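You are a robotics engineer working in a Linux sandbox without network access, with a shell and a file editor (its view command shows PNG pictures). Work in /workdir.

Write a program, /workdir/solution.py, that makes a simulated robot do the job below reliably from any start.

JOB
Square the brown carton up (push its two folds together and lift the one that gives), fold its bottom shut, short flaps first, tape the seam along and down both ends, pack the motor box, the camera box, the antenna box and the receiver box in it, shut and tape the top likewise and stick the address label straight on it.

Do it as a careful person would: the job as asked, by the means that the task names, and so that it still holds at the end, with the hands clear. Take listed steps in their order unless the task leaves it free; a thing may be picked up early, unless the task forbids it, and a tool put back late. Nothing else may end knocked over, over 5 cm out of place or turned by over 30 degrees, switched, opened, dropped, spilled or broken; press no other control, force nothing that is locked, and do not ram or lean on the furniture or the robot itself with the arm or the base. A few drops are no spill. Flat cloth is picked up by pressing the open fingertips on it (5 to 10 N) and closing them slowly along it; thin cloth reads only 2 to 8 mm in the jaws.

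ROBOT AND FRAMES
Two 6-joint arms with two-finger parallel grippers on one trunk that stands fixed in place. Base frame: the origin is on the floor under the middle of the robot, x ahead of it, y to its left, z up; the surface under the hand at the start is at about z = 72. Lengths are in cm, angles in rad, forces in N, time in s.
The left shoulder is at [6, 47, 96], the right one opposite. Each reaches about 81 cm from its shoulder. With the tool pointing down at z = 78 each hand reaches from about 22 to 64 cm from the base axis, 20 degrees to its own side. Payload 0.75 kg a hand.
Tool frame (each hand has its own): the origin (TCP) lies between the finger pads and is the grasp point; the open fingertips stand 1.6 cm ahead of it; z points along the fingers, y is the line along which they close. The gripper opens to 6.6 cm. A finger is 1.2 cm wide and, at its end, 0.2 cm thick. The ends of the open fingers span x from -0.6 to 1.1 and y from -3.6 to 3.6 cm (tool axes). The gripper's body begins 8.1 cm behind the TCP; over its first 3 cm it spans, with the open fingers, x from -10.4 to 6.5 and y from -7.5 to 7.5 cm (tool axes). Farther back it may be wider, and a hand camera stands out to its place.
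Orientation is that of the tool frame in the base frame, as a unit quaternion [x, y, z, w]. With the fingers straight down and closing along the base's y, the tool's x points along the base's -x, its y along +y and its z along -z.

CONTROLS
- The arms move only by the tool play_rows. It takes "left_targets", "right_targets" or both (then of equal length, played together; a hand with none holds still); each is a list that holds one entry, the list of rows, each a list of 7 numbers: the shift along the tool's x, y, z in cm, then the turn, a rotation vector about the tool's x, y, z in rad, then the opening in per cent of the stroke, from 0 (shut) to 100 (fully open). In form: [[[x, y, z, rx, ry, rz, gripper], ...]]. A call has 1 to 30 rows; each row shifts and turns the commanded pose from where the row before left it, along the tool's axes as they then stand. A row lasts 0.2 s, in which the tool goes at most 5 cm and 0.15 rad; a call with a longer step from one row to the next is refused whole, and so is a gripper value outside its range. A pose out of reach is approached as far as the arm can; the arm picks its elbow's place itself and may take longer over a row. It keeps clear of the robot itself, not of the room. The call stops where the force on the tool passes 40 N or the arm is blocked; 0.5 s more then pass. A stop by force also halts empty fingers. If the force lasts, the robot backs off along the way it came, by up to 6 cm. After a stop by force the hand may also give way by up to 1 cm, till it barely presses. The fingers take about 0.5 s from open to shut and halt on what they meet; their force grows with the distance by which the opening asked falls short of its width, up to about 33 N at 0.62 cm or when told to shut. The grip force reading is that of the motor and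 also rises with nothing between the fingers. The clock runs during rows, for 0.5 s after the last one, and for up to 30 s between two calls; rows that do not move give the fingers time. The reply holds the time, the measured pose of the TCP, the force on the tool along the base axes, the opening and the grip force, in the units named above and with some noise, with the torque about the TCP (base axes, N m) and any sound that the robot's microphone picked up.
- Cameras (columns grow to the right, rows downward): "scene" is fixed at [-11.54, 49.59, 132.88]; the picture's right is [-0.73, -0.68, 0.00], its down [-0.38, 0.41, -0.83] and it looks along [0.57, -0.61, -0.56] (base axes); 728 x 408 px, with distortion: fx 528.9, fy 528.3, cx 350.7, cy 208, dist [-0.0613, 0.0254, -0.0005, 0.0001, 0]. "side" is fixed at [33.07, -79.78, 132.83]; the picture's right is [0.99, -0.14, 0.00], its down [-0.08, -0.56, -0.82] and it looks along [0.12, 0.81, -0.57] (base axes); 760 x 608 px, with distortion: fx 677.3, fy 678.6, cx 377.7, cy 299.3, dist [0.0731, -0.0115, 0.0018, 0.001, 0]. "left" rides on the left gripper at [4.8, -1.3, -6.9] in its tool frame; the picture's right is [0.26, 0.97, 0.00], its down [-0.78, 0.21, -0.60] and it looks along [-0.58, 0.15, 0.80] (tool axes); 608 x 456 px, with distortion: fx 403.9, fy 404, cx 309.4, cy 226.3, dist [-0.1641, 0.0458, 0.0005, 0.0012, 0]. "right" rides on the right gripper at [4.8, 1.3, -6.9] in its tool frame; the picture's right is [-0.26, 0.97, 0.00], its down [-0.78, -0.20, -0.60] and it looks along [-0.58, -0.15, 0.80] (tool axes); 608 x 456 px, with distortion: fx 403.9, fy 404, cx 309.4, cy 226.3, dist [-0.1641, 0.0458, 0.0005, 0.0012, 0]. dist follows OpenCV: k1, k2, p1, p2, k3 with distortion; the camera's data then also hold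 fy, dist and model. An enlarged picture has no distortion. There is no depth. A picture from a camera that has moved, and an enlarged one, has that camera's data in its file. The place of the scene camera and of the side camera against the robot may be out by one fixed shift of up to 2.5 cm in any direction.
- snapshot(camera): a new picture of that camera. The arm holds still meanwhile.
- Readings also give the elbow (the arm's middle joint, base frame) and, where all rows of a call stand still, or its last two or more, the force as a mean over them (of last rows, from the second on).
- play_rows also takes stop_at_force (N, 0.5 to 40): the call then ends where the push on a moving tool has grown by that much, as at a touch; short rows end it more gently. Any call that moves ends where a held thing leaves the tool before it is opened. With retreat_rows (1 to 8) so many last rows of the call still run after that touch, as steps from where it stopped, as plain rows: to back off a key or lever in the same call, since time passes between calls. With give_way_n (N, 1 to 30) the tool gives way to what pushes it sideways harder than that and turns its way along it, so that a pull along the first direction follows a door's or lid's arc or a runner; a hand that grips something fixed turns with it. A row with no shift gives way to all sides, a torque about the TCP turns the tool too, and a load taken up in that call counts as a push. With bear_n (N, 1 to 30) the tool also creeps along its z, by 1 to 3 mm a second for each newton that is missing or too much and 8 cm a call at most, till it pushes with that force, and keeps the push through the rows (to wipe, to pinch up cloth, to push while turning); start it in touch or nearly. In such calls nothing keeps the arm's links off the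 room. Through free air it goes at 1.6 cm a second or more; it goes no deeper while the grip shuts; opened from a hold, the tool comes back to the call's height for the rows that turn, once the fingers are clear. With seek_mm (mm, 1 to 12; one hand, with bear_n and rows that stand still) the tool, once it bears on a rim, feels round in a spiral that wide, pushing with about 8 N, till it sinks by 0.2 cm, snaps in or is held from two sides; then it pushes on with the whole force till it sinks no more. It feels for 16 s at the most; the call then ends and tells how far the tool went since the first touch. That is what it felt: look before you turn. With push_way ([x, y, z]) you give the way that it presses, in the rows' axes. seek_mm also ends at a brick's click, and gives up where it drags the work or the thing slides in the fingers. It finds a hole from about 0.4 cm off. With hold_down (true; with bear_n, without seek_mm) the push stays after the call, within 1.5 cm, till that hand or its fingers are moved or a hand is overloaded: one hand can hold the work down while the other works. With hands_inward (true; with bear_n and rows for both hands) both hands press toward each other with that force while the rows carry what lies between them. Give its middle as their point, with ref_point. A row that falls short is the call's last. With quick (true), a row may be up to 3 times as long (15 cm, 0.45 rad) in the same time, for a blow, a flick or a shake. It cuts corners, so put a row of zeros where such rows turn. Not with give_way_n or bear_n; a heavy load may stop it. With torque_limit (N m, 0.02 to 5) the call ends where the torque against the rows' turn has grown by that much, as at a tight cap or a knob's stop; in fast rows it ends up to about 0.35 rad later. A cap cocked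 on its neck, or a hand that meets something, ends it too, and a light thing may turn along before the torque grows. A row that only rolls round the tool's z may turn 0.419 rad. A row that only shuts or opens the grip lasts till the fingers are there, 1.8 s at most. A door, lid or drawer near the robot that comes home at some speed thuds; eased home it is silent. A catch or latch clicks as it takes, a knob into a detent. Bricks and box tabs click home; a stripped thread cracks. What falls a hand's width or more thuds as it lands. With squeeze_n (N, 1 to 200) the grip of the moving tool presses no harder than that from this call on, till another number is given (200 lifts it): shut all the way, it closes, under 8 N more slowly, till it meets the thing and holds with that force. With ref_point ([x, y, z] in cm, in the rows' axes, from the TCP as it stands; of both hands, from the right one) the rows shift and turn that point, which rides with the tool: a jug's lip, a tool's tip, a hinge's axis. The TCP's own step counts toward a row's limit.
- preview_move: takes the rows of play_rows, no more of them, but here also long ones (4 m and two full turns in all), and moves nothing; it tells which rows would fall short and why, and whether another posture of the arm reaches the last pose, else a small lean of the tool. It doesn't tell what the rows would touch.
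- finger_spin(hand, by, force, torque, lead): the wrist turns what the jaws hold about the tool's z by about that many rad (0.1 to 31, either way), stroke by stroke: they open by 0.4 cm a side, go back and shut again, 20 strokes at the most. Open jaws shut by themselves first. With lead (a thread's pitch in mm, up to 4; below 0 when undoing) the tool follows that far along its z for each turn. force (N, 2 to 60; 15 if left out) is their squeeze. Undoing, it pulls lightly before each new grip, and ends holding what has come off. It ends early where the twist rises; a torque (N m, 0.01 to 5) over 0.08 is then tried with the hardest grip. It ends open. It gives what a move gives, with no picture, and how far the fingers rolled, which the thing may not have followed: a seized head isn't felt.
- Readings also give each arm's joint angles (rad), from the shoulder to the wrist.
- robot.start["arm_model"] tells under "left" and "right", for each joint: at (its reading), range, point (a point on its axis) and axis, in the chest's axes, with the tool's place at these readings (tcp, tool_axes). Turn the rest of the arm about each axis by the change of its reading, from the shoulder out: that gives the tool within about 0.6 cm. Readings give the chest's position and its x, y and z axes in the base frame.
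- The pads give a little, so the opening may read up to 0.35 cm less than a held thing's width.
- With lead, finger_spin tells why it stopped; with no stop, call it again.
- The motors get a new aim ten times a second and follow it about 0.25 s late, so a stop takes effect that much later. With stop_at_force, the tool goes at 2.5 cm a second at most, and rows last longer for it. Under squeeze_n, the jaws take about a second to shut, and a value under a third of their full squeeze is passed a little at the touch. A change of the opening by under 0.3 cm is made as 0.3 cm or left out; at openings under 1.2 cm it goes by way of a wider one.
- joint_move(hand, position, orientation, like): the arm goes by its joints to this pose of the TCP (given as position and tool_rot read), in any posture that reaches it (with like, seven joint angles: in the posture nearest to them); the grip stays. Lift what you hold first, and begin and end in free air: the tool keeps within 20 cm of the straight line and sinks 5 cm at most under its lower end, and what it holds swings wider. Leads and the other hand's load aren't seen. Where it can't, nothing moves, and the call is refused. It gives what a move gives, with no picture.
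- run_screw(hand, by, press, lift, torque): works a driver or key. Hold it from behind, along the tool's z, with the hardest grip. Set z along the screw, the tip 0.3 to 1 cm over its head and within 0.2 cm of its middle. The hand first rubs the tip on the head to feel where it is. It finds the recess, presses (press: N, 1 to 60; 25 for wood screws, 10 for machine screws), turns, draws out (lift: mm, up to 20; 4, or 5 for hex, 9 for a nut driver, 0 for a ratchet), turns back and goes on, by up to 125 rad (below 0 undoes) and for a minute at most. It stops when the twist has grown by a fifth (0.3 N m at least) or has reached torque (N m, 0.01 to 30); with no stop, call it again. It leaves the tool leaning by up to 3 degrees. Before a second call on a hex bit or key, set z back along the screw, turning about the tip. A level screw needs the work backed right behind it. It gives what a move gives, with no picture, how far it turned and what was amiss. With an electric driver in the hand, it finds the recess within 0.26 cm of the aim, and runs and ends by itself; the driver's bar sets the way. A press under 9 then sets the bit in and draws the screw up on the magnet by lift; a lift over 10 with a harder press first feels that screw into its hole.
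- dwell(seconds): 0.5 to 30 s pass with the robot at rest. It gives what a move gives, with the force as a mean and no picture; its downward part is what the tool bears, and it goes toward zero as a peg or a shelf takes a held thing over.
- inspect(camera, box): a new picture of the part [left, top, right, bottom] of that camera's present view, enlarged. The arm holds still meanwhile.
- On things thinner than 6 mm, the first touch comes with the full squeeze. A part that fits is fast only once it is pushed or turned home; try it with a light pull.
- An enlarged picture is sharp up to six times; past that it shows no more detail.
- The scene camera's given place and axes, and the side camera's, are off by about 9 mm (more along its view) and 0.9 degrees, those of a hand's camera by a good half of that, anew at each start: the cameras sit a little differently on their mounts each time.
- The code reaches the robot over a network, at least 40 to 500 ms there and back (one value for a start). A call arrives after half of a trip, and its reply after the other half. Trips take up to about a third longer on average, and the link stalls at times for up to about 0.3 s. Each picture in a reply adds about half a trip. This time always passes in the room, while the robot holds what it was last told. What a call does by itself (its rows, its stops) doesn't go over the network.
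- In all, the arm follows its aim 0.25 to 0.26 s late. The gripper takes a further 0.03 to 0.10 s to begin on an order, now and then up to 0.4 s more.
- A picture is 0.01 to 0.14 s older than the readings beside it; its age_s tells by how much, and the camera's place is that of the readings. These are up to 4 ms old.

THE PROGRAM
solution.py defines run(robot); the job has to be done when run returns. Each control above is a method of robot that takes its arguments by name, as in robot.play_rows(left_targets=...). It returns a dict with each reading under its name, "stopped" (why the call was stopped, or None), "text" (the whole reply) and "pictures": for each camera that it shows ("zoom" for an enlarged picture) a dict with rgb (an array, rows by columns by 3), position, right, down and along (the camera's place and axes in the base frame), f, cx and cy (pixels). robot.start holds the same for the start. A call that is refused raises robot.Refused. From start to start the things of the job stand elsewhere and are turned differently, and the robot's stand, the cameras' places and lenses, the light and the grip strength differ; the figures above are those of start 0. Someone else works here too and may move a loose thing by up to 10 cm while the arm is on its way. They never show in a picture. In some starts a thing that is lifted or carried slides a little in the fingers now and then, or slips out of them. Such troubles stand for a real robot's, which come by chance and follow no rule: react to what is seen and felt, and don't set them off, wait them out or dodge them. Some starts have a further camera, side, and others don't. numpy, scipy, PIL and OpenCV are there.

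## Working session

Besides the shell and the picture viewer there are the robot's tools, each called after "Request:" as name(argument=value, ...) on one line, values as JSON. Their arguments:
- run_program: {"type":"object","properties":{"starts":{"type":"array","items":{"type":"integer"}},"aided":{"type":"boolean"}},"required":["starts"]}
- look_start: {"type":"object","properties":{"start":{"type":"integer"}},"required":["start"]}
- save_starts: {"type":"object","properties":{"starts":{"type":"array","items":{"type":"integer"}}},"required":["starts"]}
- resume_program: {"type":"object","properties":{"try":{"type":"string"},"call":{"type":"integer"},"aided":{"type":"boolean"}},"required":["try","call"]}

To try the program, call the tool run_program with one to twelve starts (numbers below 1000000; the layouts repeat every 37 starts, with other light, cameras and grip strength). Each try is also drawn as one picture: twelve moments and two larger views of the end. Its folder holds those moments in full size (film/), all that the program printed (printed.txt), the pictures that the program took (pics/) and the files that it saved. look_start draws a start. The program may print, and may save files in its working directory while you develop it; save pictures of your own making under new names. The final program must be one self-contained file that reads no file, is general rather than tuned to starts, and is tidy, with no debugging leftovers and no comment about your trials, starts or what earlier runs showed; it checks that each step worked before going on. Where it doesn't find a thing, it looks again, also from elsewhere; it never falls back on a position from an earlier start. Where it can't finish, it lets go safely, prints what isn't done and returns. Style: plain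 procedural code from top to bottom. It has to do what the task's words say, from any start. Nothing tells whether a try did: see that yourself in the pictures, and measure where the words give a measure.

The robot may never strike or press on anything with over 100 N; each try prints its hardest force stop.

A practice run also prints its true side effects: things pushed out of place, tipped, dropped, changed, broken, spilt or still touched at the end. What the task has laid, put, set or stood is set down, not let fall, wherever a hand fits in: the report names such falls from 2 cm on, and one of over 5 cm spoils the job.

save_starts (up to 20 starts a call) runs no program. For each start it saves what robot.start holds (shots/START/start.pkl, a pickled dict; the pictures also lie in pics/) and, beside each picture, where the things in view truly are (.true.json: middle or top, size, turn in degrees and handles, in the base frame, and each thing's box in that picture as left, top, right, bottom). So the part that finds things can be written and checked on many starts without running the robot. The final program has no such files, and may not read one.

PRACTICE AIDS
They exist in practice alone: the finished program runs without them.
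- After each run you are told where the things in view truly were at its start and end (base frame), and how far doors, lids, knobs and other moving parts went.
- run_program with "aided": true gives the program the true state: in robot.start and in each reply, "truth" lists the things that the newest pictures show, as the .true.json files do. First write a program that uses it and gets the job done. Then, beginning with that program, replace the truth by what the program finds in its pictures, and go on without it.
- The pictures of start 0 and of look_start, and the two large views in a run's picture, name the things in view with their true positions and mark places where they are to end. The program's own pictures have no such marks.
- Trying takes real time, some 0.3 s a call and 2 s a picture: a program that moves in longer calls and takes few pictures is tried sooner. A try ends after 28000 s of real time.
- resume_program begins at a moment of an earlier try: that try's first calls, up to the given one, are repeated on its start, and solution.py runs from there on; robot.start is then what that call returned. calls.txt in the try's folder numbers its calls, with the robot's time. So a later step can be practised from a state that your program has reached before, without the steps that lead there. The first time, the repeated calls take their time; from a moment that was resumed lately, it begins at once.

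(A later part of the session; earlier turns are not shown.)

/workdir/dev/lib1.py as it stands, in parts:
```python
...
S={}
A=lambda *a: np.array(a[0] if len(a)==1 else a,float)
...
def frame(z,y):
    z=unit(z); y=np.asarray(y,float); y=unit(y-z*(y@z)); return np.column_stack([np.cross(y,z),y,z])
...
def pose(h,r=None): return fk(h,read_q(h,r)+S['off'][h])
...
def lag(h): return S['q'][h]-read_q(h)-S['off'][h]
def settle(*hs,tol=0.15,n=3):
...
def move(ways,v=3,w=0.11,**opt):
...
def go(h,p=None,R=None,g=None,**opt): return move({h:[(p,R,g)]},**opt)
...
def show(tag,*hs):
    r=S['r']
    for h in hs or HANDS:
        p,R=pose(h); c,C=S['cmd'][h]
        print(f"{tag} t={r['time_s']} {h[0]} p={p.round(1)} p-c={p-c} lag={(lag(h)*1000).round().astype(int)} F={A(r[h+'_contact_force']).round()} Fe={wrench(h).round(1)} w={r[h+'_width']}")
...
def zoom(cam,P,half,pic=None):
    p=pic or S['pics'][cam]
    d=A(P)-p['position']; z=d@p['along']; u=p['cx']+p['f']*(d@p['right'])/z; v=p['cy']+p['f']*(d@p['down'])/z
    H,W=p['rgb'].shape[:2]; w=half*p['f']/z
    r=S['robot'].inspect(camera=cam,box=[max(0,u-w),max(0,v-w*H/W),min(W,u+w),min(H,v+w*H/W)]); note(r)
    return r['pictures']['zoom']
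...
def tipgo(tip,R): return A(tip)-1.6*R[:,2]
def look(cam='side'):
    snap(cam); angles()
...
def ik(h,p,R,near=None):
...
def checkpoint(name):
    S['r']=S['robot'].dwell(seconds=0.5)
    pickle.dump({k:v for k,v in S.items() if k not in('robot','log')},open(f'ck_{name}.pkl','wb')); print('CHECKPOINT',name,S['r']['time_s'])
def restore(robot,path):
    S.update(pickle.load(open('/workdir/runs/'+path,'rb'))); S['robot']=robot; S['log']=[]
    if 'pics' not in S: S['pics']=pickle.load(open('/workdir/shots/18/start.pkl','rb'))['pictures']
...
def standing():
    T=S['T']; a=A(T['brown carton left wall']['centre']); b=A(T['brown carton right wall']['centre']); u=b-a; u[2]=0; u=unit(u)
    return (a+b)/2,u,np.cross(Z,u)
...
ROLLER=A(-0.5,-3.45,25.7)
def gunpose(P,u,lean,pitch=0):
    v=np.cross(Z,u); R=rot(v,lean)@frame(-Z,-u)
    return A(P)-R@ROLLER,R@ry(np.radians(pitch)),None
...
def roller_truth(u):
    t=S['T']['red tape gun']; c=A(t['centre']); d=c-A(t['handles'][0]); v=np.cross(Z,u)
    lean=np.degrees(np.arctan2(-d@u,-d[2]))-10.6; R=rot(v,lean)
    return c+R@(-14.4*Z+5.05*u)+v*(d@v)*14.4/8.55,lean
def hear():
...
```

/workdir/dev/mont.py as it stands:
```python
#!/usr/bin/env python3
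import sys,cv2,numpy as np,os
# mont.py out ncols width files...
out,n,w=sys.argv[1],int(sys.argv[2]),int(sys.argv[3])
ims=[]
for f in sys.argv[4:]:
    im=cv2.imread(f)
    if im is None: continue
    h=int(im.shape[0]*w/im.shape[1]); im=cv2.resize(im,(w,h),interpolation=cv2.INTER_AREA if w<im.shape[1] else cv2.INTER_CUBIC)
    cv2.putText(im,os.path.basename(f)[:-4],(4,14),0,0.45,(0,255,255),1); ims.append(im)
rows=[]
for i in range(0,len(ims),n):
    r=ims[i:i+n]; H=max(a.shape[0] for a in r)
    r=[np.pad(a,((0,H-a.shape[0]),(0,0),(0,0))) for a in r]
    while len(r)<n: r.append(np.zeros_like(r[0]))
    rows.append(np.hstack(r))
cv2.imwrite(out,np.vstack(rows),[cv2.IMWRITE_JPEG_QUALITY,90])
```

```bash
cd /workdir; cat dev/e28.py; cat dev/b; cat dev/mock.py; cat dev/geo.py
```

```text
def main(robot):
    restore(robot,'037_start18/ck_tab.pkl'); S['at']={'right':ROLLER}; hear()
    M,u,v=standing(); top=M+5.5*Z; F0={h:np.zeros(3) for h in HANDS}
    def G(a,z,lean): return gunpose(top+a*u+z*Z,u,lean)
    move({'right':[G(13,-2,75)]},v=1,w=0.06,F={'right':0*u})
    shift('left',4*Z,F={'left':0*Z}); R=frame(u-0.25*Z,v); R=R if R[2,0]>0 else frame(R[:,2],-v)
    tip=top-11.37*u-3*Z; shift('left',-12*u+3*Z); jmove({'left':(tipgo(tip-3*u,R),R,100)},learn=True); go('left',tipgo(tip-0.1*u,R),v=0.5,learn=True); settle('left')
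    lever=np.cross(tip-A(6,47,96),-u)[2]/100; l0=lag('left')[0]
    def see(tag,cam='scene'):
        F=A(S['r']['right_contact_force']); zoom(cam,top+11*u,14); M2,u2,v2=standing(); P,l=roller_truth(u); d=P-M2-5.5*Z; print(tag,'roller u %.2f v %.2f z %.2f lean %.0f'%(d@u2,d@v2,d[2],l),'carton %.2f'%((M2-M)@u),S['T']['brown carton']['yaw'],'gauge %.1f N'%((lag('left')[0]-l0)*66/lever),'Fu %.0f'%(F@u),S['r']['right_width'],S['r']['right_grasp_force'])
    see('free')
    for a in np.arange(12,5,-0.7):
        move({'right':[G(a,-1+0.1*(12-a),75)]},v=0.5); see('in %g'%a)
#!/bin/bash
# b lib exp
cd /workdir; cat "$@" > solution.py; python3 -c "import ast;ast.parse(open('solution.py').read())"; date +%H:%M:%S
#!/usr/bin/env python3
"kinematic dry run: mock.py START [ck.pkl]"
import sys,os,runpy,pickle,json,glob,copy,numpy as np
from scipy.spatial.transform import Rotation as Rot
sys.path.insert(0,'/workdir/dev'); import lib1 as L, geo
s=sys.argv[1]; os.chdir('/tmp')
class Refused(Exception): pass
class Robot:
    Refused=Refused
    def __init__(s_):
        s_.start=pickle.load(open(f'/workdir/shots/{s}/start.pkl','rb'))
        s_.start['truth']=[t for f in glob.glob(f'/workdir/shots/{s}/pics/*.true.json') for t in json.load(open(f))['things']]+[{"name": "red tape gun", "centre": [43.9,-42.8, 74.9], "size": [30.7, 12.5, 5.8], "yaw": 5.0, "tilt": 0, "handles": [[34.5, -43.2, 74.9]]}]
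        s_.r={k:v for k,v in s_.start.items() if k not in('pictures','truth')}; s_.r['pictures']={}; s_.P={h:L.read_pose(h,s_.r) for h in L.HANDS}; s_.n=0
        if len(sys.argv)>2:
            c=pickle.load(open('/workdir/runs/'+sys.argv[2],'rb')); s_.r=c['r']; s_.P=dict(c['sent'])
    def play_rows(s_,**kw):
        r=s_.r=copy.deepcopy(s_.r); s_.n+=1; tr={h:[(L.joints(h,r),r[h+'_width'])] for h in L.HANDS}
        for h in L.HANDS:
            rows=kw.get(h+'_targets')
            if not rows: continue
            p,R=s_.P[h]; q=L.joints(h,r); assert len(rows[0])<=30
            for x in rows[0]:
                x=np.array(x); assert np.linalg.norm(x[:3])<=5 and (np.linalg.norm(x[3:6])<=0.15 or np.linalg.norm(x[3:5])<1e-6 and abs(x[5])<0.419),x
                p=p+R@x[:3]; R=R@Rot.from_rotvec(x[3:6]).as_matrix(); q2=L.ik(h,p,R,q)
                if q2 is None: print('MOCK: out of reach',h,p); continue
                if np.abs(q2-q).max()>0.35: print('MOCK: joint jump',h,q,q2)
                q=q2; tr[h].append((q,x[6]*.066))
            s_.P[h]=(p,R); r[h+'_position']=list(p); r[h+'_tool_rot']=list(Rot.from_matrix(R).as_quat()); r[h+'_joint angles']=list(np.insert(q,2,0)); r[h+'_width']=x[6]*.066
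            n=len(rows[0])
        worst=[99,99,99]
        for i in range(1,n+1):
            C={h:geo.cloud(h,*tr[h][min(i,len(tr[h])-1)],extra=geo.gun_cloud() if h=='right' and os.environ.get('GUN') else None) for h in L.HANDS}; X=np.vstack(list(C.values()))
            worst=np.minimum(worst,[geo.gap(*C.values()),X[:,2].min()-72,(np.hypot(np.maximum(X[:,0]-20,0),np.maximum(X[:,2]-83,0))).min()])
        if worst[0]<2.5 or worst[1]<0.3 or worst[2]<1.5 or os.environ.get('ALL'): print('MOCK: call',s_.n,'arms/table/platform',worst.round(1))
        r['time_s']=round(r['time_s']+0.2*n+0.6,1); return r
    def snapshot(s_,camera): return dict(s_.r,pictures={camera:s_.start['pictures'][camera]})
    def inspect(s_,camera,box): return dict(s_.r,pictures={'zoom':s_.start['pictures'][camera]})
    def dwell(s_,seconds): return s_.r
R=Robot(); runpy.run_path('/workdir/solution.py')['run'](R); print('MOCK OK',R.n,'calls',R.r['time_s'],'s')
import numpy as np
from scipy.spatial import cKDTree
import lib1 as L
def box(x,y,z,s=1.0):
    g=[np.linspace(a,b,max(2,int((b-a)/s)+2)) for a,b in (x,y,z)]
    return np.stack(np.meshgrid(*g,indexing='ij'),-1).reshape(-1,3)
def hand(h,w):
    P=[]
    for d in np.arange(0,9.4,0.6):
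        hx=0.55+0.33*d if d<7.3 else 2
        for s in (1,-1):
            for y in (w/2+0.09*d,w/2+min(0.15+0.36*d,2.55)):
                for x in np.linspace(-hx,hx,4): P.append((x,s*y,1.6-d))
    P=[np.array(P),box((-2,2),(-7.5,7.5),(-10.3,-7.7),1.3),box((3.5,6.5),(L.SIDE[h]*1.3-1.2,L.SIDE[h]*1.3+1.2),(-9,-7.3),1.3),box((-12,-6.5),(-2.3,2.3),(-14,-9.3),1.5),box((-4.3,1.7),(-3,3),(-17.4,-9),1.5),box((-2,2),(-2.5,2.5),(-22,-17),1.7)]
    return np.vstack(P)
_c={}
def cloud(h,q,w,extra=None):
    k=(h,round(w*2)/2)
    if k not in _c: _c[k]=hand(*k)
    p,R,pts,ax=L.chain(h,q); X=_c[k] if extra is None else np.vstack([_c[k],extra])
    out=[p+X@R.T]; el,wr=pts[2],pts[3]; F=L.frame(wr-el,ax[1])
    out.append(el+box((-2.5,2.5),(-2.8,2.8),(-3,30),2.5)@F.T)
    return np.vstack(out)
def gun_cloud(grip=-9.4):
    "tool frame, z along the gun, y = gun v"
    a=np.linspace(0,6.28,28); P=[]
    for x in (-2.9,0,2.9):
        P+=[(x,1+5.35*np.sin(t),3.85+5.35*np.cos(t)) for t in a]+[(x,-5.05+1.2*np.sin(t),14.4+1.2*np.cos(t)) for t in a[::3]]+[(x,-4.3-0.2*k,6+k) for k in range(8)]
    P=np.vstack([P,box((-1.8,1.8),(-2.7,-0.5),(-14.9,-2))]); return P-(0,-1.6,grip)
def gap(a,b): return cKDTree(a).query(b)[0].min()
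```

Request:
resume_program(try="037_start18", call=225, aided=true)

```text
start 18: the program ran to its end; ended at 375 s after 30 calls; force stops 0; side effects: ct carton left is still touched; ct gun is still touched; ct gun does not stay where it was left; picture: runs/040_start18/film.png
truly, at the start (base frame, cm): brown carton middle [41.5, -1.5, 72.2], turned -90.0 degrees; motor box middle [36.5, 33.3, 74.0], turned 87.0 degrees; brown carton inside top [37.0, -1.5, 79.8], turned -90.0 degrees; camera box middle [29.5, 20.0, 73.8], turned -96.0 degrees; antenna box middle [44.6, 27.9, 73.4], turned 112.0 degrees; receiver box middle [38.5, 18.8, 73.2], turned -4.0 degrees; address label middle [51.8, 27.0, 79.5], turned -90.0 degrees; brown carton left bottom flap middle [33.0, 2.0, 72.8], turned to 0.0 degrees (shut 90.0, open 0.0); label feeder middle [55.6, 27.0, 75.7], turned -90.0 degrees; brown carton front bottom flap middle [32.6, -1.5, 72.2], turned to 0.0 degrees (shut 90.0, open 0.0); brown carton left wall middle [41.5, 2.0, 72.8], turned to 2.0 degrees (shut 90.0, open 0.0); brown carton back bottom flap middle [32.6, -16.5, 73.1], turned to 0.0 degrees (shut 90.0, open 0.0); brown carton back wall middle [41.5, -16.5, 73.1], turned to 178.0 degrees (shut 90.0, open 0.0); brown carton left top flap middle [50.0, 2.0, 72.8], turned to 0.0 degrees (shut 90.0, open 0.0); brown carton front top flap middle [50.4, -1.5, 72.2], turned to 0.0 degrees (shut 90.0, open 0.0); brown carton back top flap middle [50.4, -16.5, 73.1], turned to 0.0 degrees (shut 90.0, open 0.0)
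truly, at the end (base frame, cm): brown carton middle [38.2, -10.4, 84.6], turned -110.0 degrees; motor box middle [36.5, 33.3, 74.0], turned 87.0 degrees; camera box middle [29.5, 20.0, 73.8], turned -96.0 degrees; antenna box middle [44.6, 27.9, 73.4], turned 112.0 degrees; receiver box middle [38.5, 18.8, 73.2], turned -4.0 degrees; address label middle [51.8, 27.0, 79.5], turned -90.0 degrees; brown carton left wall middle [49.2, -2.8, 84.6], turned to 87.5 degrees (shut 90.0, open 0.0); brown carton left bottom flap middle [47.7, -6.3, 88.6], turned to 100.7 degrees (shut 90.0, open 0.0); brown carton front bottom flap middle [41.8, -11.7, 89.7], turned to 90.5 degrees (shut 90.0, open 0.0); red tape gun middle [33.4, -32.1, 94.8], turned 63.0 degrees; brown carton back bottom flap middle [48.8, -15.0, 89.9], turned to 87.1 degrees (shut 90.0, open 0.0); brown carton back wall middle [52.3, -16.3, 84.6], turned to 92.5 degrees (shut 90.0, open 0.0); brown carton front top flap middle [38.1, -10.3, 75.8], turned to -0.3 degrees (shut 90.0, open 0.0); brown carton right bottom flap middle [42.8, -20.3, 88.9], turned to 96.9 degrees (shut 90.0, open 0.0); brown carton right wall middle [41.4, -23.8, 84.6], turned to 87.5 degrees (shut 90.0, open 0.0); brown carton right top flap middle [41.3, -23.8, 76.1], turned to -0.1 degrees (shut 90.0, open 0.0)
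truly, parts that move: brown carton left bottom flap turns from 90 (shut) to 0 (open) degrees: 0 at the start, 0 to 100.8 on the way, 100.7 at the end; brown carton front bottom flap turns from 90 (shut) to 0 (open) degrees: 0 at the start, 0 to 90.6 on the way, 90.5 at the end; brown carton left wall turns from 90 (shut) to 0 (open) degrees: 2 at the start, 2 to 87.5 on the way, 87.5 at the end; brown carton back bottom flap turns from 90 (shut) to 0 (open) degrees: 0 at the start, 0 to 87.3 on the way, 87.1 at the end; brown carton back wall turns from 90 (shut) to 0 (open) degrees: 178 at the start, 92.5 to 178 on the way, 92.5 at the end; brown carton left top flap turns from 90 (shut) to 0 (open) degrees: 0 at the start, 0 to 0 on the way, 0 at the end; brown carton front top flap turns from 90 (shut) to 0 (open) degrees: 0 at the start, -0.3 to 1.1 on the way, -0.3 at the end; brown carton back top flap turns from 90 (shut) to 0 (open) degrees: 0 at the start, 0 to 12.8 on the way, 4.4 at the end
    351.8 heard: snap
free roller u 13.64 v 0.46 z -4.01 lean 70 carton 0.68 -110.0 gauge 0.0 N Fu 1 2.24 20.8
in 12 roller u 13.07 v 0.06 z -3.58 lean 68 carton 0.48 -110.0 gauge -0.0 N Fu 5 2.27 21.2
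in 11.3 roller u 12.60 v -0.04 z -3.58 lean 68 carton 0.19 -111.0 gauge 0.0 N Fu 8 2.3 20.7
in 10.6 roller u 12.32 v 0.22 z -3.69 lean 68 carton -0.07 -111.0 gauge 1.1 N Fu 8 2.3 20.9
in 9.9 roller u 12.21 v -4.28 z -3.81 lean 67 carton -0.73 -111.0 gauge 2.3 N Fu 11 2.3 21.0
in 9.2 roller u 12.17 v -4.09 z -3.92 lean 67 carton -1.19 -111.0 gauge 3.5 N Fu 11 2.31 21.4
in 8.5 roller u 12.18 v -4.08 z -4.03 lean 67 carton -1.74 -111.0 gauge 4.5 N Fu 13 2.34 21.1
in 7.8 roller u 12.20 v -4.32 z -4.70 lean 65 carton -1.96 -111.0 gauge 5.0 N Fu 13 2.5 20.4
in 7.1 roller u 12.17 v -3.98 z -5.47 lean 63 carton -2.02 -110.0 gauge 5.2 N Fu 14 2.7 21.8
in 6.4 roller u 12.32 v -3.65 z -6.49 lean 60 carton -2.11 -110.0 gauge 5.1 N Fu 13 2.96 20.7
in 5.7 roller u 12.49 v -3.06 z -7.36 lean 57 carton -2.11 -110.0 gauge 5.2 N Fu 12 3.2 21.3
```

```bash
cd /workdir; ls runs/040_start18/pics | head -40; python3 dev/mont.py v/a.jpg 3 520 $(ls runs/040_start18/pics/*zoom.png | sed -n '1p;3p;5p;7p;9p;11p'); cat runs/039_start18/printed.txt; cat runs/038_start18/printed.txt; cat dev/e27.py
```

```text
288_zoom.json
288_zoom.png
290_zoom.json
290_zoom.png
292_zoom.json
292_zoom.png
294_zoom.json
294_zoom.png
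296_zoom.json
296_zoom.png
298_zoom.json
298_zoom.png
300_zoom.json
300_zoom.png
302_zoom.json
302_zoom.png
304_zoom.json
304_zoom.png
306_zoom.json
306_zoom.png
309_zoom.json
309_zoom.png
free roller u 14.27 v 0.02 z -4.17 lean 66 [33.4, -10.0, 84.6] Fu -6 [-3.  8. -6.] 2.24 [ 16. -32.  18.  10.  -9.  22.]
in 12 roller u 13.02 v -0.48 z -4.08 lean 66 [33.4, -10.0, 84.6] Fu 6 [ 2. -8. -4.] 2.24 [  9. -17.  12.   8. -11.  24.]
in 11 roller u 12.44 v -0.29 z -4.71 lean 64 [33.4, -10.0, 84.6] Fu 6 [ 4. -8. -5.] 2.27 [ 13. -17.  13.  13. -14.  23.]
    344.1 heard: snap, rip
in 10 roller u 12.32 v 0.39 z -5.67 lean 62 [33.5, -10.0, 84.6] Fu 11 [  2. -13.  -4.] 2.33 [ 26. -12.  14.  18. -11.  18.]
in 9 roller u 11.81 v 0.82 z -6.19 lean 60 [33.8, -10.0, 84.6] Fu 13 [  0. -14.  -3.] 2.38 [ 35. -11.  18.  26. -10.  21.]
z roller u 11.79 v 0.76 z -9.01 lean 60 [33.9, -10.0, 84.6] Fu 10 [ -3. -10.   2.] 2.47 [ 25. -35.  20.  19.  -6.  18.]
z roller u 11.90 v 0.54 z -5.25 lean 60 [33.9, -9.9, 84.6] Fu 2 [ -1.  -2. -11.] 2.48 [ 20. -12.  22.  17. -10.  20.]
top 66 12 roller u 11.30 v 0.43 z 1.55 lean 67 [33.4, -10.0, 84.6] [ -2.   1. -10.] 2.24
z roller u 9.82 v 1.00 z 1.27 lean 74 [33.4, -10.0, 84.6] [-0. -2.  5.] 2.18
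top 80 5 roller u 13.25 v 0.90 z -2.37 lean 75 [33.4, -10.0, 84.6] [ -1.   1. -12.] 2.27
z roller u 13.03 v 0.95 z -5.23 lean 76 [33.4, -10.0, 84.6] [ 2. -4.  1.] 2.27
top 80 14 roller u 12.87 v 1.32 z -1.63 lean 76 [33.4, -10.0, 84.6] [ 1. -1. -7.] 2.27
z roller u 12.34 v 0.51 z -4.69 lean 76 [33.4, -10.0, 84.6] [ 1. -4.  1.] 2.29
def main(robot):
    restore(robot,'037_start18/ck_tab.pkl'); S['at']={'right':ROLLER}; hear()
    M,u,v=standing(); top=M+5.5*Z; F0={h:np.zeros(3) for h in HANDS}
    def G(a,z,lean): return gunpose(top+a*u+z*Z,u,lean)
    def see(tag,cam='scene'):
        F=A(S['r']['right_contact_force']); zoom(cam,top+(11 if cam=='scene' else 0)*u,14); P,l=roller_truth(u); d=P-top; print(tag,'roller u %.2f v %.2f z %.2f lean %.0f'%(d@u,d@v,d[2],l),S['T']['brown carton']['centre'],'Fu %.0f'%(F@u),F.round(),S['r']['right_width'],(lag('right')*1000).round())
    go('left',None,F={'left':-18*Z})
    move({'right':[G(13,-2.5,70)]},v=1,w=0.06,F={'right':0*u}); see('free')
    for a in (12,11,10,9):
        move({'right':[G(a,-2.5,70)]},v=0.5); see('in %g'%a)
    move({'right':[G(9,-5,70)]},v=0.5); see('z')
    move({'right':[G(9,-1.5,70)]},v=0.5); see('z')
```

View /workdir/v/a.jpg

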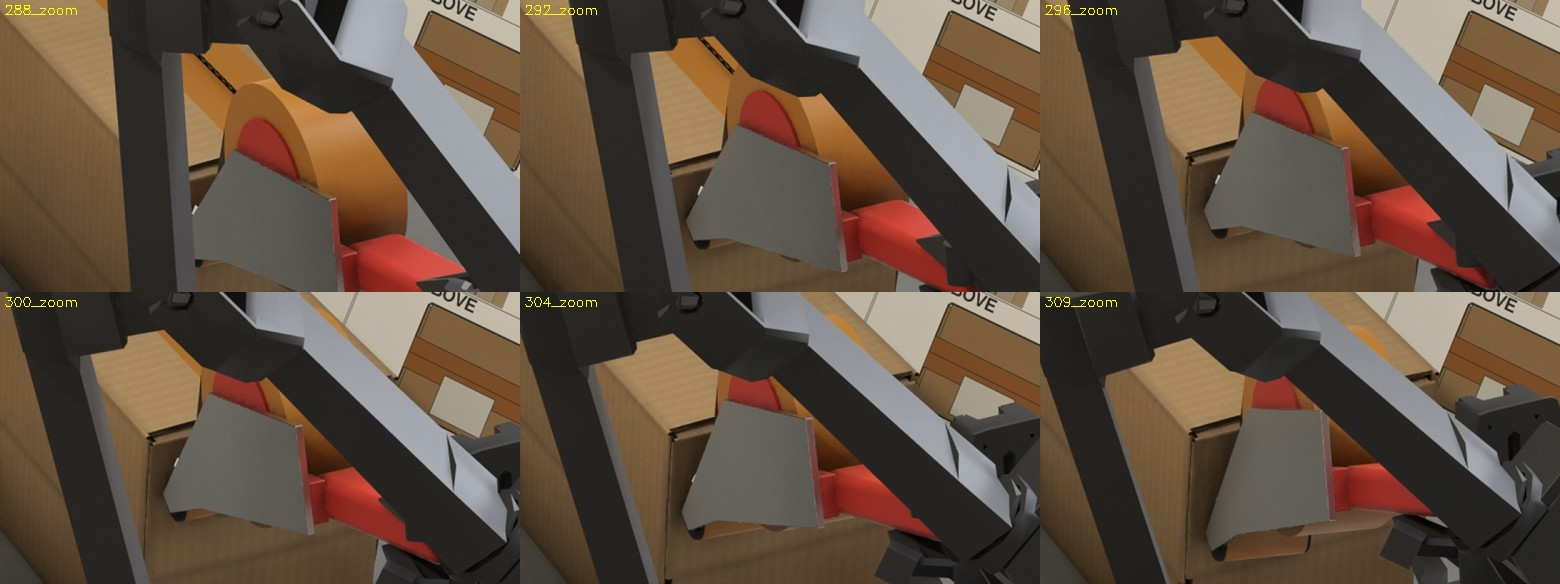

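```bash
cd /workdir; cat > dev/e29.py <<'E'
def main(robot):
    restore(robot,'037_start18/ck_tab.pkl'); S['at']={'right':ROLLER}; hear()
    M,u,v=standing(); top=M+5.5*Z
    def G(a,z,lean): return gunpose(top+a*u+z*Z,u,lean)
    lever=np.cross(top+12*u-A(6,-47,96),u)[2]/100; print('lever',lever)
    def see(tag,cam='scene'):
        zoom(cam,top+11*u,14); P,l=roller_truth(u); d=P-top; print(tag,'roller u %.2f v %.2f z %.2f lean %.0f'%(d@u,d@v,d[2],l),S['T']['brown carton']['centre'])
    go('left',None,F={'left':-18*Z})
    for z in (0,-2,-4):
        move({'right':[G(16,z,72)]},v=1,w=0.06,F={'right':0*u})
        for a in np.arange(14,9.4,-0.35):
            r=move({'right':[G(a,z,72)]},v=0.5); print('%.1f'%a,(lag('right')*1000).round().astype(int),'%.1f N'%(lag('right')[0]*66/lever),r['right_width'])
            if 'rip' in r['text'].split('heard')[-1][:30] and 'heard' in r['text']: break
        see('z %g'%z)
    move({'right':[G(20,2,60)]},v=1); see('away'); see('away','side')
E
dev/b dev/lib1.py dev/e29.py; GUN=1 python3 dev/mock.py 18 037_start18/ck_tab.pkl 2>&1 | grep -i -E "mock|error|unreach" | tail -3
```

```text
01:23:31
MOCK OK 47 calls 382.0 s
```

Request:
resume_program(try="037_start18", call=225, aided=true)

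```text
start 18: the program ran to its end; ended at 391 s after 48 calls; force stops 0; side effects: ct carton front bottom is still touched; ct gun is still touched; picture: runs/041_start18/film.png
truly, at the start (base frame, cm): brown carton middle [41.5, -1.5, 72.2], turned -90.0 degrees; motor box middle [36.5, 33.3, 74.0], turned 87.0 degrees; brown carton inside top [37.0, -1.5, 79.8], turned -90.0 degrees; camera box middle [29.5, 20.0, 73.8], turned -96.0 degrees; antenna box middle [44.6, 27.9, 73.4], turned 112.0 degrees; receiver box middle [38.5, 18.8, 73.2], turned -4.0 degrees; address label middle [51.8, 27.0, 79.5], turned -90.0 degrees; brown carton left bottom flap middle [33.0, 2.0, 72.8], turned to 0.0 degrees (shut 90.0, open 0.0); label feeder middle [55.6, 27.0, 75.7], turned -90.0 degrees; brown carton front bottom flap middle [32.6, -1.5, 72.2], turned to 0.0 degrees (shut 90.0, open 0.0); brown carton left wall middle [41.5, 2.0, 72.8], turned to 2.0 degrees (shut 90.0, open 0.0); brown carton back bottom flap middle [32.6, -16.5, 73.1], turned to 0.0 degrees (shut 90.0, open 0.0); brown carton back wall middle [41.5, -16.5, 73.1], turned to 178.0 degrees (shut 90.0, open 0.0); brown carton left top flap middle [50.0, 2.0, 72.8], turned to 0.0 degrees (shut 90.0, open 0.0); brown carton front top flap middle [50.4, -1.5, 72.2], turned to 0.0 degrees (shut 90.0, open 0.0); brown carton back top flap middle [50.4, -16.5, 73.1], turned to 0.0 degrees (shut 90.0, open 0.0)
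truly, at the end (base frame, cm): brown carton middle [33.7, -10.0, 84.6], turned -111.0 degrees; motor box middle [36.5, 33.3, 74.0], turned 87.0 degrees; brown carton inside top [40.9, -12.8, 89.1], turned -111.0 degrees; camera box middle [29.5, 20.0, 73.8], turned -96.0 degrees; antenna box middle [44.6, 27.9, 73.4], turned 112.0 degrees; receiver box middle [38.5, 18.8, 73.2], turned -4.0 degrees; address label middle [51.8, 27.0, 79.5], turned -90.0 degrees; brown carton front bottom flap middle [37.3, -11.4, 89.9], turned to 87.2 degrees (shut 90.0, open 0.0); brown carton left bottom flap middle [43.3, -6.1, 88.6], turned to 100.6 degrees (shut 90.0, open 0.0); brown carton back bottom flap middle [44.2, -14.8, 89.9], turned to 86.9 degrees (shut 90.0, open 0.0); brown carton left wall middle [44.8, -2.7, 84.6], turned to 87.6 degrees (shut 90.0, open 0.0); brown carton right bottom flap middle [38.2, -20.0, 88.8], turned to 97.1 degrees (shut 90.0, open 0.0); red tape gun middle [28.0, -42.0, 102.4], turned 66.0 degrees; brown carton front top flap middle [33.8, -10.0, 75.8], turned to 1.0 degrees (shut 90.0, open 0.0); brown carton back wall middle [47.8, -16.2, 84.6], turned to 92.4 degrees (shut 90.0, open 0.0); brown carton right wall middle [36.6, -23.5, 84.6], turned to 87.6 degrees (shut 90.0, open 0.0)
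truly, parts that move: brown carton left bottom flap turns from 90 (shut) to 0 (open) degrees: 0 at the start, 0 to 100.7 on the way, 100.6 at the end; brown carton front bottom flap turns from 90 (shut) to 0 (open) degrees: 0 at the start, 0 to 87.3 on the way, 87.2 at the end; brown carton left wall turns from 90 (shut) to 0 (open) degrees: 2 at the start, 2 to 87.6 on the way, 87.6 at the end; brown carton back bottom flap turns from 90 (shut) to 0 (open) degrees: 0 at the start, 0 to 87.3 on the way, 86.9 at the end; brown carton back wall turns from 90 (shut) to 0 (open) degrees: 178 at the start, 92.4 to 178 on the way, 92.4 at the end; brown carton left top flap turns from 90 (shut) to 0 (open) degrees: 0 at the start, 0 to 0 on the way, 0 at the end; brown carton front top flap turns from 90 (shut) to 0 (open) degrees: 0 at the start, 0 to 1 on the way, 1 at the end; brown carton back top flap turns from 90 (shut) to 0 (open) degrees: 0 at the start, 0 to 0 on the way, 0 at the end
lever -0.17682264716946502
14.0 [  8 -18  13  12 -12  18] -3.0 N 2.24
13.7 [ 14 -27  12  12 -14  27] -5.1 N 2.24
13.3 [ 13 -26  12  12 -12  27] -4.7 N 2.24
13.0 [ 13 -22  11  12 -15  25] -5.0 N 2.24
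12.6 [ 10 -22  14   9 -14  21] -3.8 N 2.24
12.3 [ 14 -25  11  12 -15  27] -5.4 N 2.24
11.9 [  8 -23  13   8 -11  22] -3.1 N 2.24
11.6 [ 14 -21  11  11 -17  24] -5.3 N 2.24
11.2 [ 11 -22  12  10 -13  24] -4.2 N 2.27
10.9 [ 17 -23  12  14 -17  26] -6.4 N 2.29
10.5 [ 26 -18  14  20 -17  19] -9.6 N 2.3
    352.4 heard: rip
10.2 [ 29 -18  15  20 -14  22] -11.0 N 2.31
z 0 roller u 12.18 v 0.30 z -2.91 lean 65 [33.5, -10.0, 84.6]
14.0 [  5 -28  17  10  -9  25] -1.9 N 2.31
13.7 [  9 -28  15  13 -10  28] -3.3 N 2.31
13.3 [  6 -27  17  10 -11  24] -2.2 N 2.31
13.0 [  8 -29  17  11 -10  27] -2.8 N 2.31
12.6 [ 11 -27  16  13 -12  26] -4.1 N 2.31
12.3 [  7 -25  14  10 -11  24] -2.8 N 2.31
11.9 [ 10 -28  16  11 -11  26] -3.7 N 2.31
11.6 [ 11 -27  18  11 -14  24] -4.0 N 2.31
11.2 [ 11 -24  17  13 -13  23] -4.0 N 2.31
10.9 [ 13 -24  16  13 -16  24] -4.9 N 2.31
10.5 [ 15 -25  18  15 -15  22] -5.6 N 2.31
    368.1 heard: rip
10.2 [ 24 -25  21  21 -13  19] -9.1 N 2.31
z -2 roller u 12.34 v 0.05 z -5.13 lean 64 [33.5, -10.0, 84.6]
14.0 [  4 -29  18   6  -7  22] -1.5 N 2.31
13.7 [  5 -37  22   7 -10  25] -1.8 N 2.31
13.3 [  3 -30  21   7 -10  20] -1.2 N 2.31
13.0 [  6 -30  20   8 -10  24] -2.4 N 2.31
12.6 [  6 -32  20   9 -10  24] -2.4 N 2.31
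12.3 [  7 -33  21   8 -10  25] -2.4 N 2.31
11.9 [  7 -30  23   9 -14  20] -2.6 N 2.31
11.6 [ 10 -32  21  12 -12  24] -3.9 N 2.31
11.2 [  8 -32  25  10 -15  22] -2.9 N 2.31
10.9 [  8 -29  24  10 -14  20] -3.1 N 2.31
10.5 [ 14 -29  22  14 -14  24] -5.3 N 2.31
10.2 [ 21 -28  25  18 -10  17] -7.9 N 2.31
9.8 [ 30 -26  25  20 -11  20] -11.1 N 2.31
9.5 [ 35 -26  27  23 -10  22] -12.9 N 2.33
z -4 roller u 11.99 v 0.99 z -7.34 lean 64 [33.7, -10.0, 84.6]
    390.1 heard: snap
away roller u 22.84 v 0.32 z -0.50 lean 52 [33.7, -10.0, 84.6]
away roller u 22.84 v 0.32 z -0.50 lean 52 [33.7, -10.0, 84.6]
```

```bash
cd /workdir; ls runs/041_start18/pics | grep png; python3 dev/mont.py v/a.jpg 2 780 $(ls runs/041_start18/pics/*zoom.png | tail -4)
```

```text
293_zoom.png
307_zoom.png
324_zoom.png
326_zoom.png
327_zoom.png
```

View /workdir/v/a.jpg

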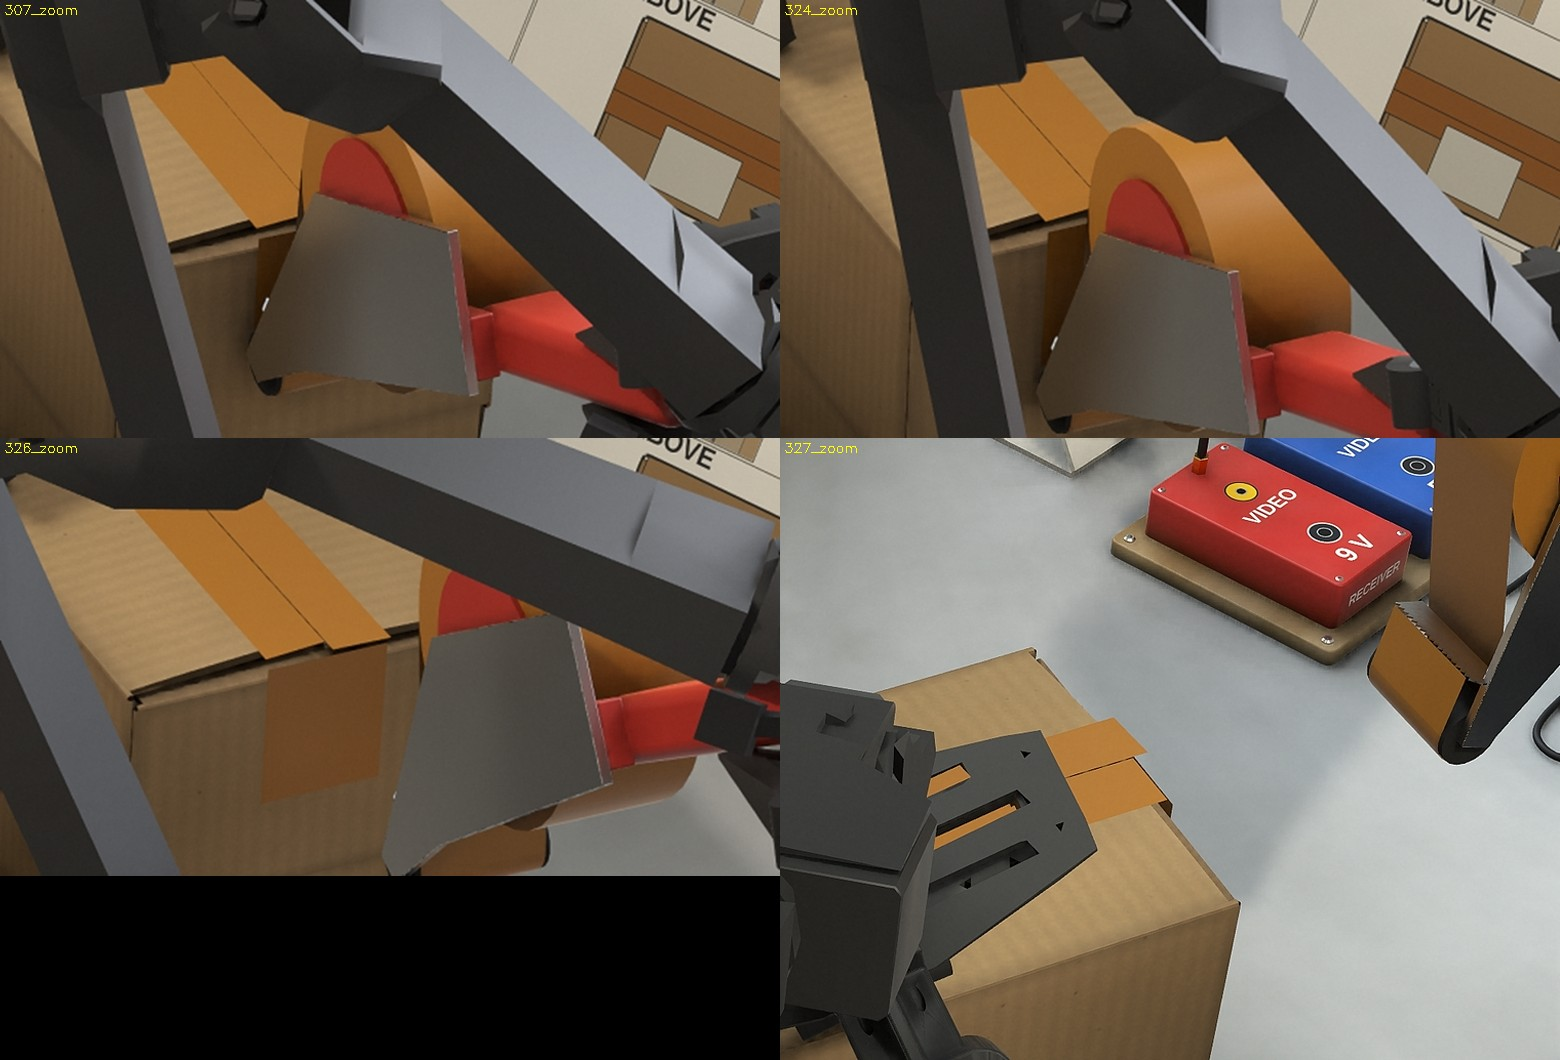

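```bash
cd /workdir; cat dev/e26.py; cat runs/037_start18/printed.txt; cat dev/e23.py; cat dev/e24.py
```

```text
def main(robot):
    restore(robot,'036_start18/ck_cut.pkl'); S['at']={'right':ROLLER}
    M,u,v=standing(); top=M+5.5*Z; F0={h:np.zeros(3) for h in HANDS}
    def G(a,z,lean): return gunpose(top+a*u+z*Z,u,lean)
    def see(tag,cam='scene'):
        say(); zoom(cam,top+(11 if cam=='scene' else 0)*u,14); P,l=roller_truth(u); d=P-top; print(tag,'roller u %.2f v %.2f z %.2f lean %.0f'%(d@u,d@v,d[2],l),S['T']['brown carton']['centre'],A(S['r']['right_contact_force']).round(),S['r']['right_width'])
    move({'right':[G(15,4,30),G(2,3,22)]},learn=True); see('above','side')
    move({'right':[G(2,1.2,22)]},v=0.4,F={'right':-7*Z}); see('down','side')
    for a in (5,8,11.3): move({'right':[G(a,1.2,22+a)]},v=0.7); see('roll','side')
    for ph in (45,90):
        x=np.radians(ph); n=np.sin(x)*u+np.cos(x)*Z
        move({'right':[G(11.3+1.2*np.sin(x),1.2*np.cos(x),33+0.37*ph)]},v=0.7,w=0.05,F={'right':-6*n}); see('ph%d'%ph)
    for z in (-1.5,-3,-4.5,-6):
        move({'right':[G(12.5,z,66)]},v=0.5); see('z')
    checkpoint('tab')
    for lean in (50,40,30,20):
        a=np.radians(90-lean); out=max(0,-1.15*np.cos(a)+2.6*np.sin(a)-1.2)
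        move({'right':[G(12.5+out,-6,lean)]},v=0.7,w=0.04,F={'right':-3*u}); see('lean%d'%lean)
    for a in (15,17,19,21,23): move({'right':[G(a,-6,30)]},v=0.7,F={'right':0*u}); see('off')
    checkpoint('cut')
above roller u 3.33 v 0.08 z 2.94 lean 19 [33.4, -10.0, 84.6] [-11.  -6. -16.] 2.24
    heard: rip
down roller u 3.94 v 0.32 z 1.04 lean 18 [33.4, -10.0, 84.6] [ 9.  4. 14.] 2.24
    heard: rip
roll roller u 5.99 v 0.46 z 1.04 lean 26 [33.4, -10.0, 84.6] [8. 5. 9.] 2.18
    heard: rip
roll roller u 8.72 v 0.48 z 1.10 lean 30 [33.4, -10.0, 84.6] [8. 4. 8.] 2.18
roll roller u 13.68 v 0.59 z -0.28 lean 30 [33.4, -10.0, 84.6] [10.  2.  2.] 2.18
ph45 roller u 12.72 v -0.65 z 0.50 lean 49 [33.4, -10.0, 84.6] [ 8. -2.  0.] 2.18
ph90 roller u 12.34 v -0.07 z 0.33 lean 66 [33.4, -10.0, 84.6] [ 4. -1. -0.] 2.22
z roller u 12.54 v -0.40 z -1.82 lean 64 [33.4, -10.0, 84.6] [ 2. -5.  0.] 2.24
z roller u 12.49 v -0.16 z -3.31 lean 64 [33.4, -10.0, 84.6] [ 0. -1.  2.] 2.24
z roller u 12.49 v -0.16 z -4.81 lean 64 [33.4, -10.0, 84.6] [-0. -2.  1.] 2.24
z roller u 12.50 v -0.31 z -6.42 lean 64 [33.4, -10.0, 84.6] [ 1. -2.  2.] 2.24
CHECKPOINT tab 335.8
lean50 roller u 12.95 v 0.03 z -5.74 lean 48 [33.4, -10.0, 84.6] [-2. -2. -9.] 2.24
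lean40 roller u 12.70 v -0.48 z -5.86 lean 38 [33.4, -10.0, 84.6] [-9. -1. -8.] 2.24
lean30 roller u 13.68 v -0.39 z -5.93 lean 27 [33.4, -10.0, 84.6] [-9. -4. -9.] 2.27
lean20 roller u 15.19 v 0.04 z -5.62 lean 15 [33.6, -9.9, 84.6] [-9. -9. -2.] 2.31
off roller u 17.67 v -0.05 z -6.91 lean 24 [33.6, -9.9, 84.6] [9. 3. 1.] 2.3
    heard: snap
off roller u 19.80 v -0.03 z -6.81 lean 24 [33.6, -9.9, 84.6] [ 8.  2. -0.] 2.3
off roller u 21.99 v -0.08 z -6.92 lean 23 [33.6, -9.9, 84.6] [8. 1. 2.] 2.3
off roller u 24.02 v -0.23 z -6.92 lean 23 [33.6, -9.9, 84.6] [ 8. -1.  1.] 2.3
off roller u 25.93 v -0.07 z -7.02 lean 23 [33.6, -9.9, 84.6] [ 7. -2.  0.] 2.3
CHECKPOINT cut 359.3
def main(robot):
    restore(robot,'033_start18/ck_held.pkl')
    M,u,v=standing(); F0={h:np.zeros(3) for h in HANDS}
    shift('right',8*u+5*Z); go('left',pose('left')[0]+3*Z,F=F0,v=1); shift('left',8*Z-4*v); look()
    M,u,v=standing(); top=M+5.75*Z; t=np.radians(26); R=frame(v*np.cos(t)-Z*np.sin(t),u)
    if R[2,0]<0: R=frame(R[:,2],-u)
    at=lambda a,z:(tipgo(top+2*u+a*v+(z+0.35)*Z,R),R,0)
    jmove({'left':at(4,9)},learn=True); settle('left'); snap('left')
    move({'left':[at(4,5),at(3.3,2.5)]},v=1); show('half','left'); look()
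    move({'left':[at(2.7,0)]},v=0.7,F={'left':-8*Z}); show('down','left'); look(); snap('left')
    checkpoint('rail')
    gu=rot(Z,5)@A(1,0,0); gv=np.cross(Z,gu); c=A(43.9,-42.8,0)
    R=frame(-Z,gv); H=c-9.4*gu-1.6*gv
    jmove({'right':(H+90*Z,R,60)}); go('right',H+77*Z,R,60,learn=True); settle('right'); go('right',H+74.9*Z,R,60,learn=True); settle('right')
    hold('right',0,5)
    piv=H+24.8*gu+72.5*Z; d=H+74.9*Z-piv
    move({'right':[(piv+rot(gv,a)@d,None,None) for a in np.linspace(0,80,9)[1:]]},v=1.5); shift('right',5*Z,v=1)
    go('right',[40,-40,108],frame(-Z,(0,1,0)),v=2); R=frame(-Z,(0,1,0))
    go('right',None,rot(A(0,1,0),-18)@R,w=0.06); go('right',None,R,w=0.06); look(); gun(); show('hang')
    checkpoint('hang')
def main(robot):
    restore(robot,'034_start18/ck_hang.pkl')
    M,u,v=standing(); top=M+5.7*Z; F0={h:np.zeros(3) for h in HANDS}
    settle('right'); show('settled','right')
    G=lambda a,z,lean,b=0:gunpose(top+a*u+b*v+(z+1.2)*Z,u,lean)
    def see(tag,a):
        show(tag,'right'); say(); zoom('side',top+a*u,12); angles(); gun(); news()
    move({'right':[G(22,6,20)]}); move({'right':[G(14,4,25,7.5),G(-4,3,35,7.5),G(-14,2,40,7),G(-14,1.5,36),G(-11,1,27)]},learn=True,w=0.07); settle('right'); see('above',-8)
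    checkpoint('above')
    move({'right':[G(-11,0,26)]},v=0.5,F={'right':-4*Z}); see('down',-8)
    move({'right':[G(-9.5,0,24)]},v=0.5); see('roll',-8)
    move({'right':[G(-8.5,0,22)]},v=0.5); see('roll',-8)
    checkpoint('rolled')
    go('right',None,None,F={'right':-8*Z}); shift('left',2*Z,F={'left':0*Z},v=1); shift('left',-8*v+2*Z); see('left off',-5)
    move({'right':[G(2,0,12)]},v=0.7); see('roll',0)
    move({'right':[G(10,0,12)]},v=0.7); see('roll',0)
    checkpoint('end')
```

```bash
cd /workdir; cat > dev/e30.py <<'E'
def main(robot):
    restore(robot,'037_start18/ck_cut.pkl'); S['at']={'right':ROLLER}; hear()
    M,u,v=standing(); top=M+5.5*Z
    def G(a,z,lean,b=0,pitch=0): return gunpose(top+a*u+z*Z+b*v,u,lean,pitch)
    def see(tag,cam='side'):
        zoom(cam,top-8*u,16); P,l=roller_truth(u); d=P-top; print(tag,'roller u %.2f v %.2f z %.2f lean %.0f'%(d@u,d@v,d[2],l),S['T']['brown carton']['centre'],S['T']['brown carton']['yaw'])
    move({'right':[G(28,4,20)]})
    go('left',pose('left')[0]+4*Z,F={'left':0*Z},v=1)
    t=np.radians(35); az=np.radians(-40); d=A(np.cos(az),np.sin(az),0); R=frame(d*np.cos(t)-Z*np.sin(t),np.cross(d,Z))
    tip=top+3*u-1*v
    go('left',tipgo(tip+3*Z,R),R,learn=True); settle('left'); go('left',tipgo(tip,R),v=0.7,F={'left':-10*Z}); show('press','left')
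    go('left',tipgo(tip+A(-3.5,-3,0),R),v=0.7); go('left',None,F={'left':-18*Z}); look(); look('scene')
    M,u,v=standing(); top=M+5.5*Z; print(M,u)
    move({'right':[G(14,4,25,7.5),G(-4,4,35,7.5),G(-16,2,40,5),G(-17,-2,30,0,10),G(-16,-3,10,0,PITCH)]},learn=True,w=0.07); see('before')
    lever=np.cross(top-12*u-A(6,-47,96),u)[2]/100; print('lever',lever)
    checkpoint('hook')
    for z in (-3,-0.7):
        move({'right':[G(-16,z,10,0,PITCH)]},v=1,w=0.06)
        for a in np.arange(-14,-6,0.5):
            r=move({'right':[G(a,z,10,0,PITCH)]},v=0.5); print('%.1f'%a,(lag('right')*1000).round().astype(int),'%.1f N'%(lag('right')[0]*66/lever),r['right_width'])
            if 'rip' in r['text'].split('heard')[-1][:30] and 'heard' in r['text']: break
        see('z %g'%z)
    move({'right':[G(-17,3,35)]},v=1); see('away')
PITCH=25
E
python3 - <<'E'
import sys; sys.path.insert(0,'/workdir/dev')
from lib1 import *
u=A(-0.41,-0.91,0)
for p in (25,-25):
    P,R,_=gunpose(A(42,-5,87),u,10,p); print(p,P,R[:,2],ik('right',P,R))
E
dev/b dev/lib1.py dev/e30.py; GUN=1 python3 dev/mock.py 18 037_start18/ck_cut.pkl 2>&1 | grep -i -E "mock|error|unreach" | tail -8
```

```text
25 [ 41.11  -5.77 112.91] [-0.32  0.32 -0.89] None
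-25 [ 41.11  -5.77 112.91] [ 0.45 -0.03 -0.89] [ 1.01  0.67  0.38 -0.42  1.83  1.31]
01:27:56
MOCK: call 8 arms/table/platform [16.8 11.9  1.1]
MOCK: call 9 arms/table/platform [17.8 10.3  0. ]
  File "/workdir/dev/mock.py", line 39, in <module>
    R=Robot(); runpy.run_path('/workdir/solution.py')['run'](R); print('MOCK OK',R.n,'calls',R.r['time_s'],'s')
    if margin(q)<0: raise Unreachable(f'{h} {p} {R[:,2]} {q}')
<run_path>.Unreachable: right [ 43.82  -4.53 112.35] [-0.06  0.47 -0.88] None
```

```bash
cd /workdir; sed -i 's/^PITCH=25/PITCH=-28/; s/G(-17,-2,30,0,10)/G(-17,-2,30,0,-10)/; s/t=np.radians(35); az=np.radians(-40)/t=np.radians(40); az=np.radians(-45)/; s/M,u,v=standing(); top=M+5.5\*Z; print(M,u)/M2,u,v=standing(); M=M2 if np.linalg.norm(M2-M)>0.3 else M+A(-3.5,-3,0); top=M+5.5*Z; print(M,u)/' dev/e30.py; dev/b dev/lib1.py dev/e30.py; GUN=1 python3 dev/mock.py 18 037_start18/ck_cut.pkl 2>&1 | grep -i -E "mock|error|unreach" | tail -8
```

```text
01:28:06
MOCK: call 9 arms/table/platform [18.  11.6  1.1]
  File "/workdir/dev/mock.py", line 39, in <module>
    R=Robot(); runpy.run_path('/workdir/solution.py')['run'](R); print('MOCK OK',R.n,'calls',R.r['time_s'],'s')
    if margin(q)<0: raise Unreachable(f'{h} {p} {R[:,2]} {q}')
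<run_path>.Unreachable: right [ 42.12  -3.45 112.88] [ 0.48  0.01 -0.88] None
```

```bash
cd /workdir; sed -i 's/A(-3.5,-3,0)/A(-3,-6,0)/g; s/tip=top+3\*u-1\*v/tip=top+1*u-1*v/' dev/e30.py; dev/b dev/lib1.py dev/e30.py; GUN=1 python3 dev/mock.py 18 037_start18/ck_cut.pkl 2>&1 | grep -i -E "mock|error|unreach" | tail -8
```

```text
01:28:13
  File "/workdir/dev/mock.py", line 39, in <module>
    R=Robot(); runpy.run_path('/workdir/solution.py')['run'](R); print('MOCK OK',R.n,'calls',R.r['time_s'],'s')
    if margin(q)<0: raise Unreachable(f'{h} {p} {R[:,2]} {q}')
<run_path>.Unreachable: right [ 43.07  -5.43 113.01] [ 0.49 -0.05 -0.87] None
```

```bash
cd /workdir; sed -i 's/A(-3,-6,0)/A(-3,-8,0)/g; s/^PITCH=-28/PITCH=-30/; s/G(-16,z,10/G(-15,z,10/' dev/e30.py; dev/b dev/lib1.py dev/e30.py; GUN=1 python3 dev/mock.py 18 037_start18/ck_cut.pkl 2>&1 | grep -i -E "mock|error|unreach" | tail -8
```

```text
01:28:22
  File "/workdir/dev/mock.py", line 39, in <module>
    R=Robot(); runpy.run_path('/workdir/solution.py')['run'](R); print('MOCK OK',R.n,'calls',R.r['time_s'],'s')
    if margin(q)<0: raise Unreachable(f'{h} {p} {R[:,2]} {q}')
<run_path>.Unreachable: left [ 35.31 -20.94  91.13] [ 0.54 -0.54 -0.64] None
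```

```bash
cd /workdir; sed -i 's/t=np.radians(40); az=np.radians(-45)/t=np.radians(33); az=np.radians(-48)/; s/tip=top+1\*u-1\*v/tip=top+0*u-0*v/' dev/e30.py; dev/b dev/lib1.py dev/e30.py; GUN=1 python3 dev/mock.py 18 037_start18/ck_cut.pkl 2>&1 | grep -i -E "mock|error|unreach" | tail -8
```

```text
01:28:30
MOCK OK 45 calls 412.1 s
```

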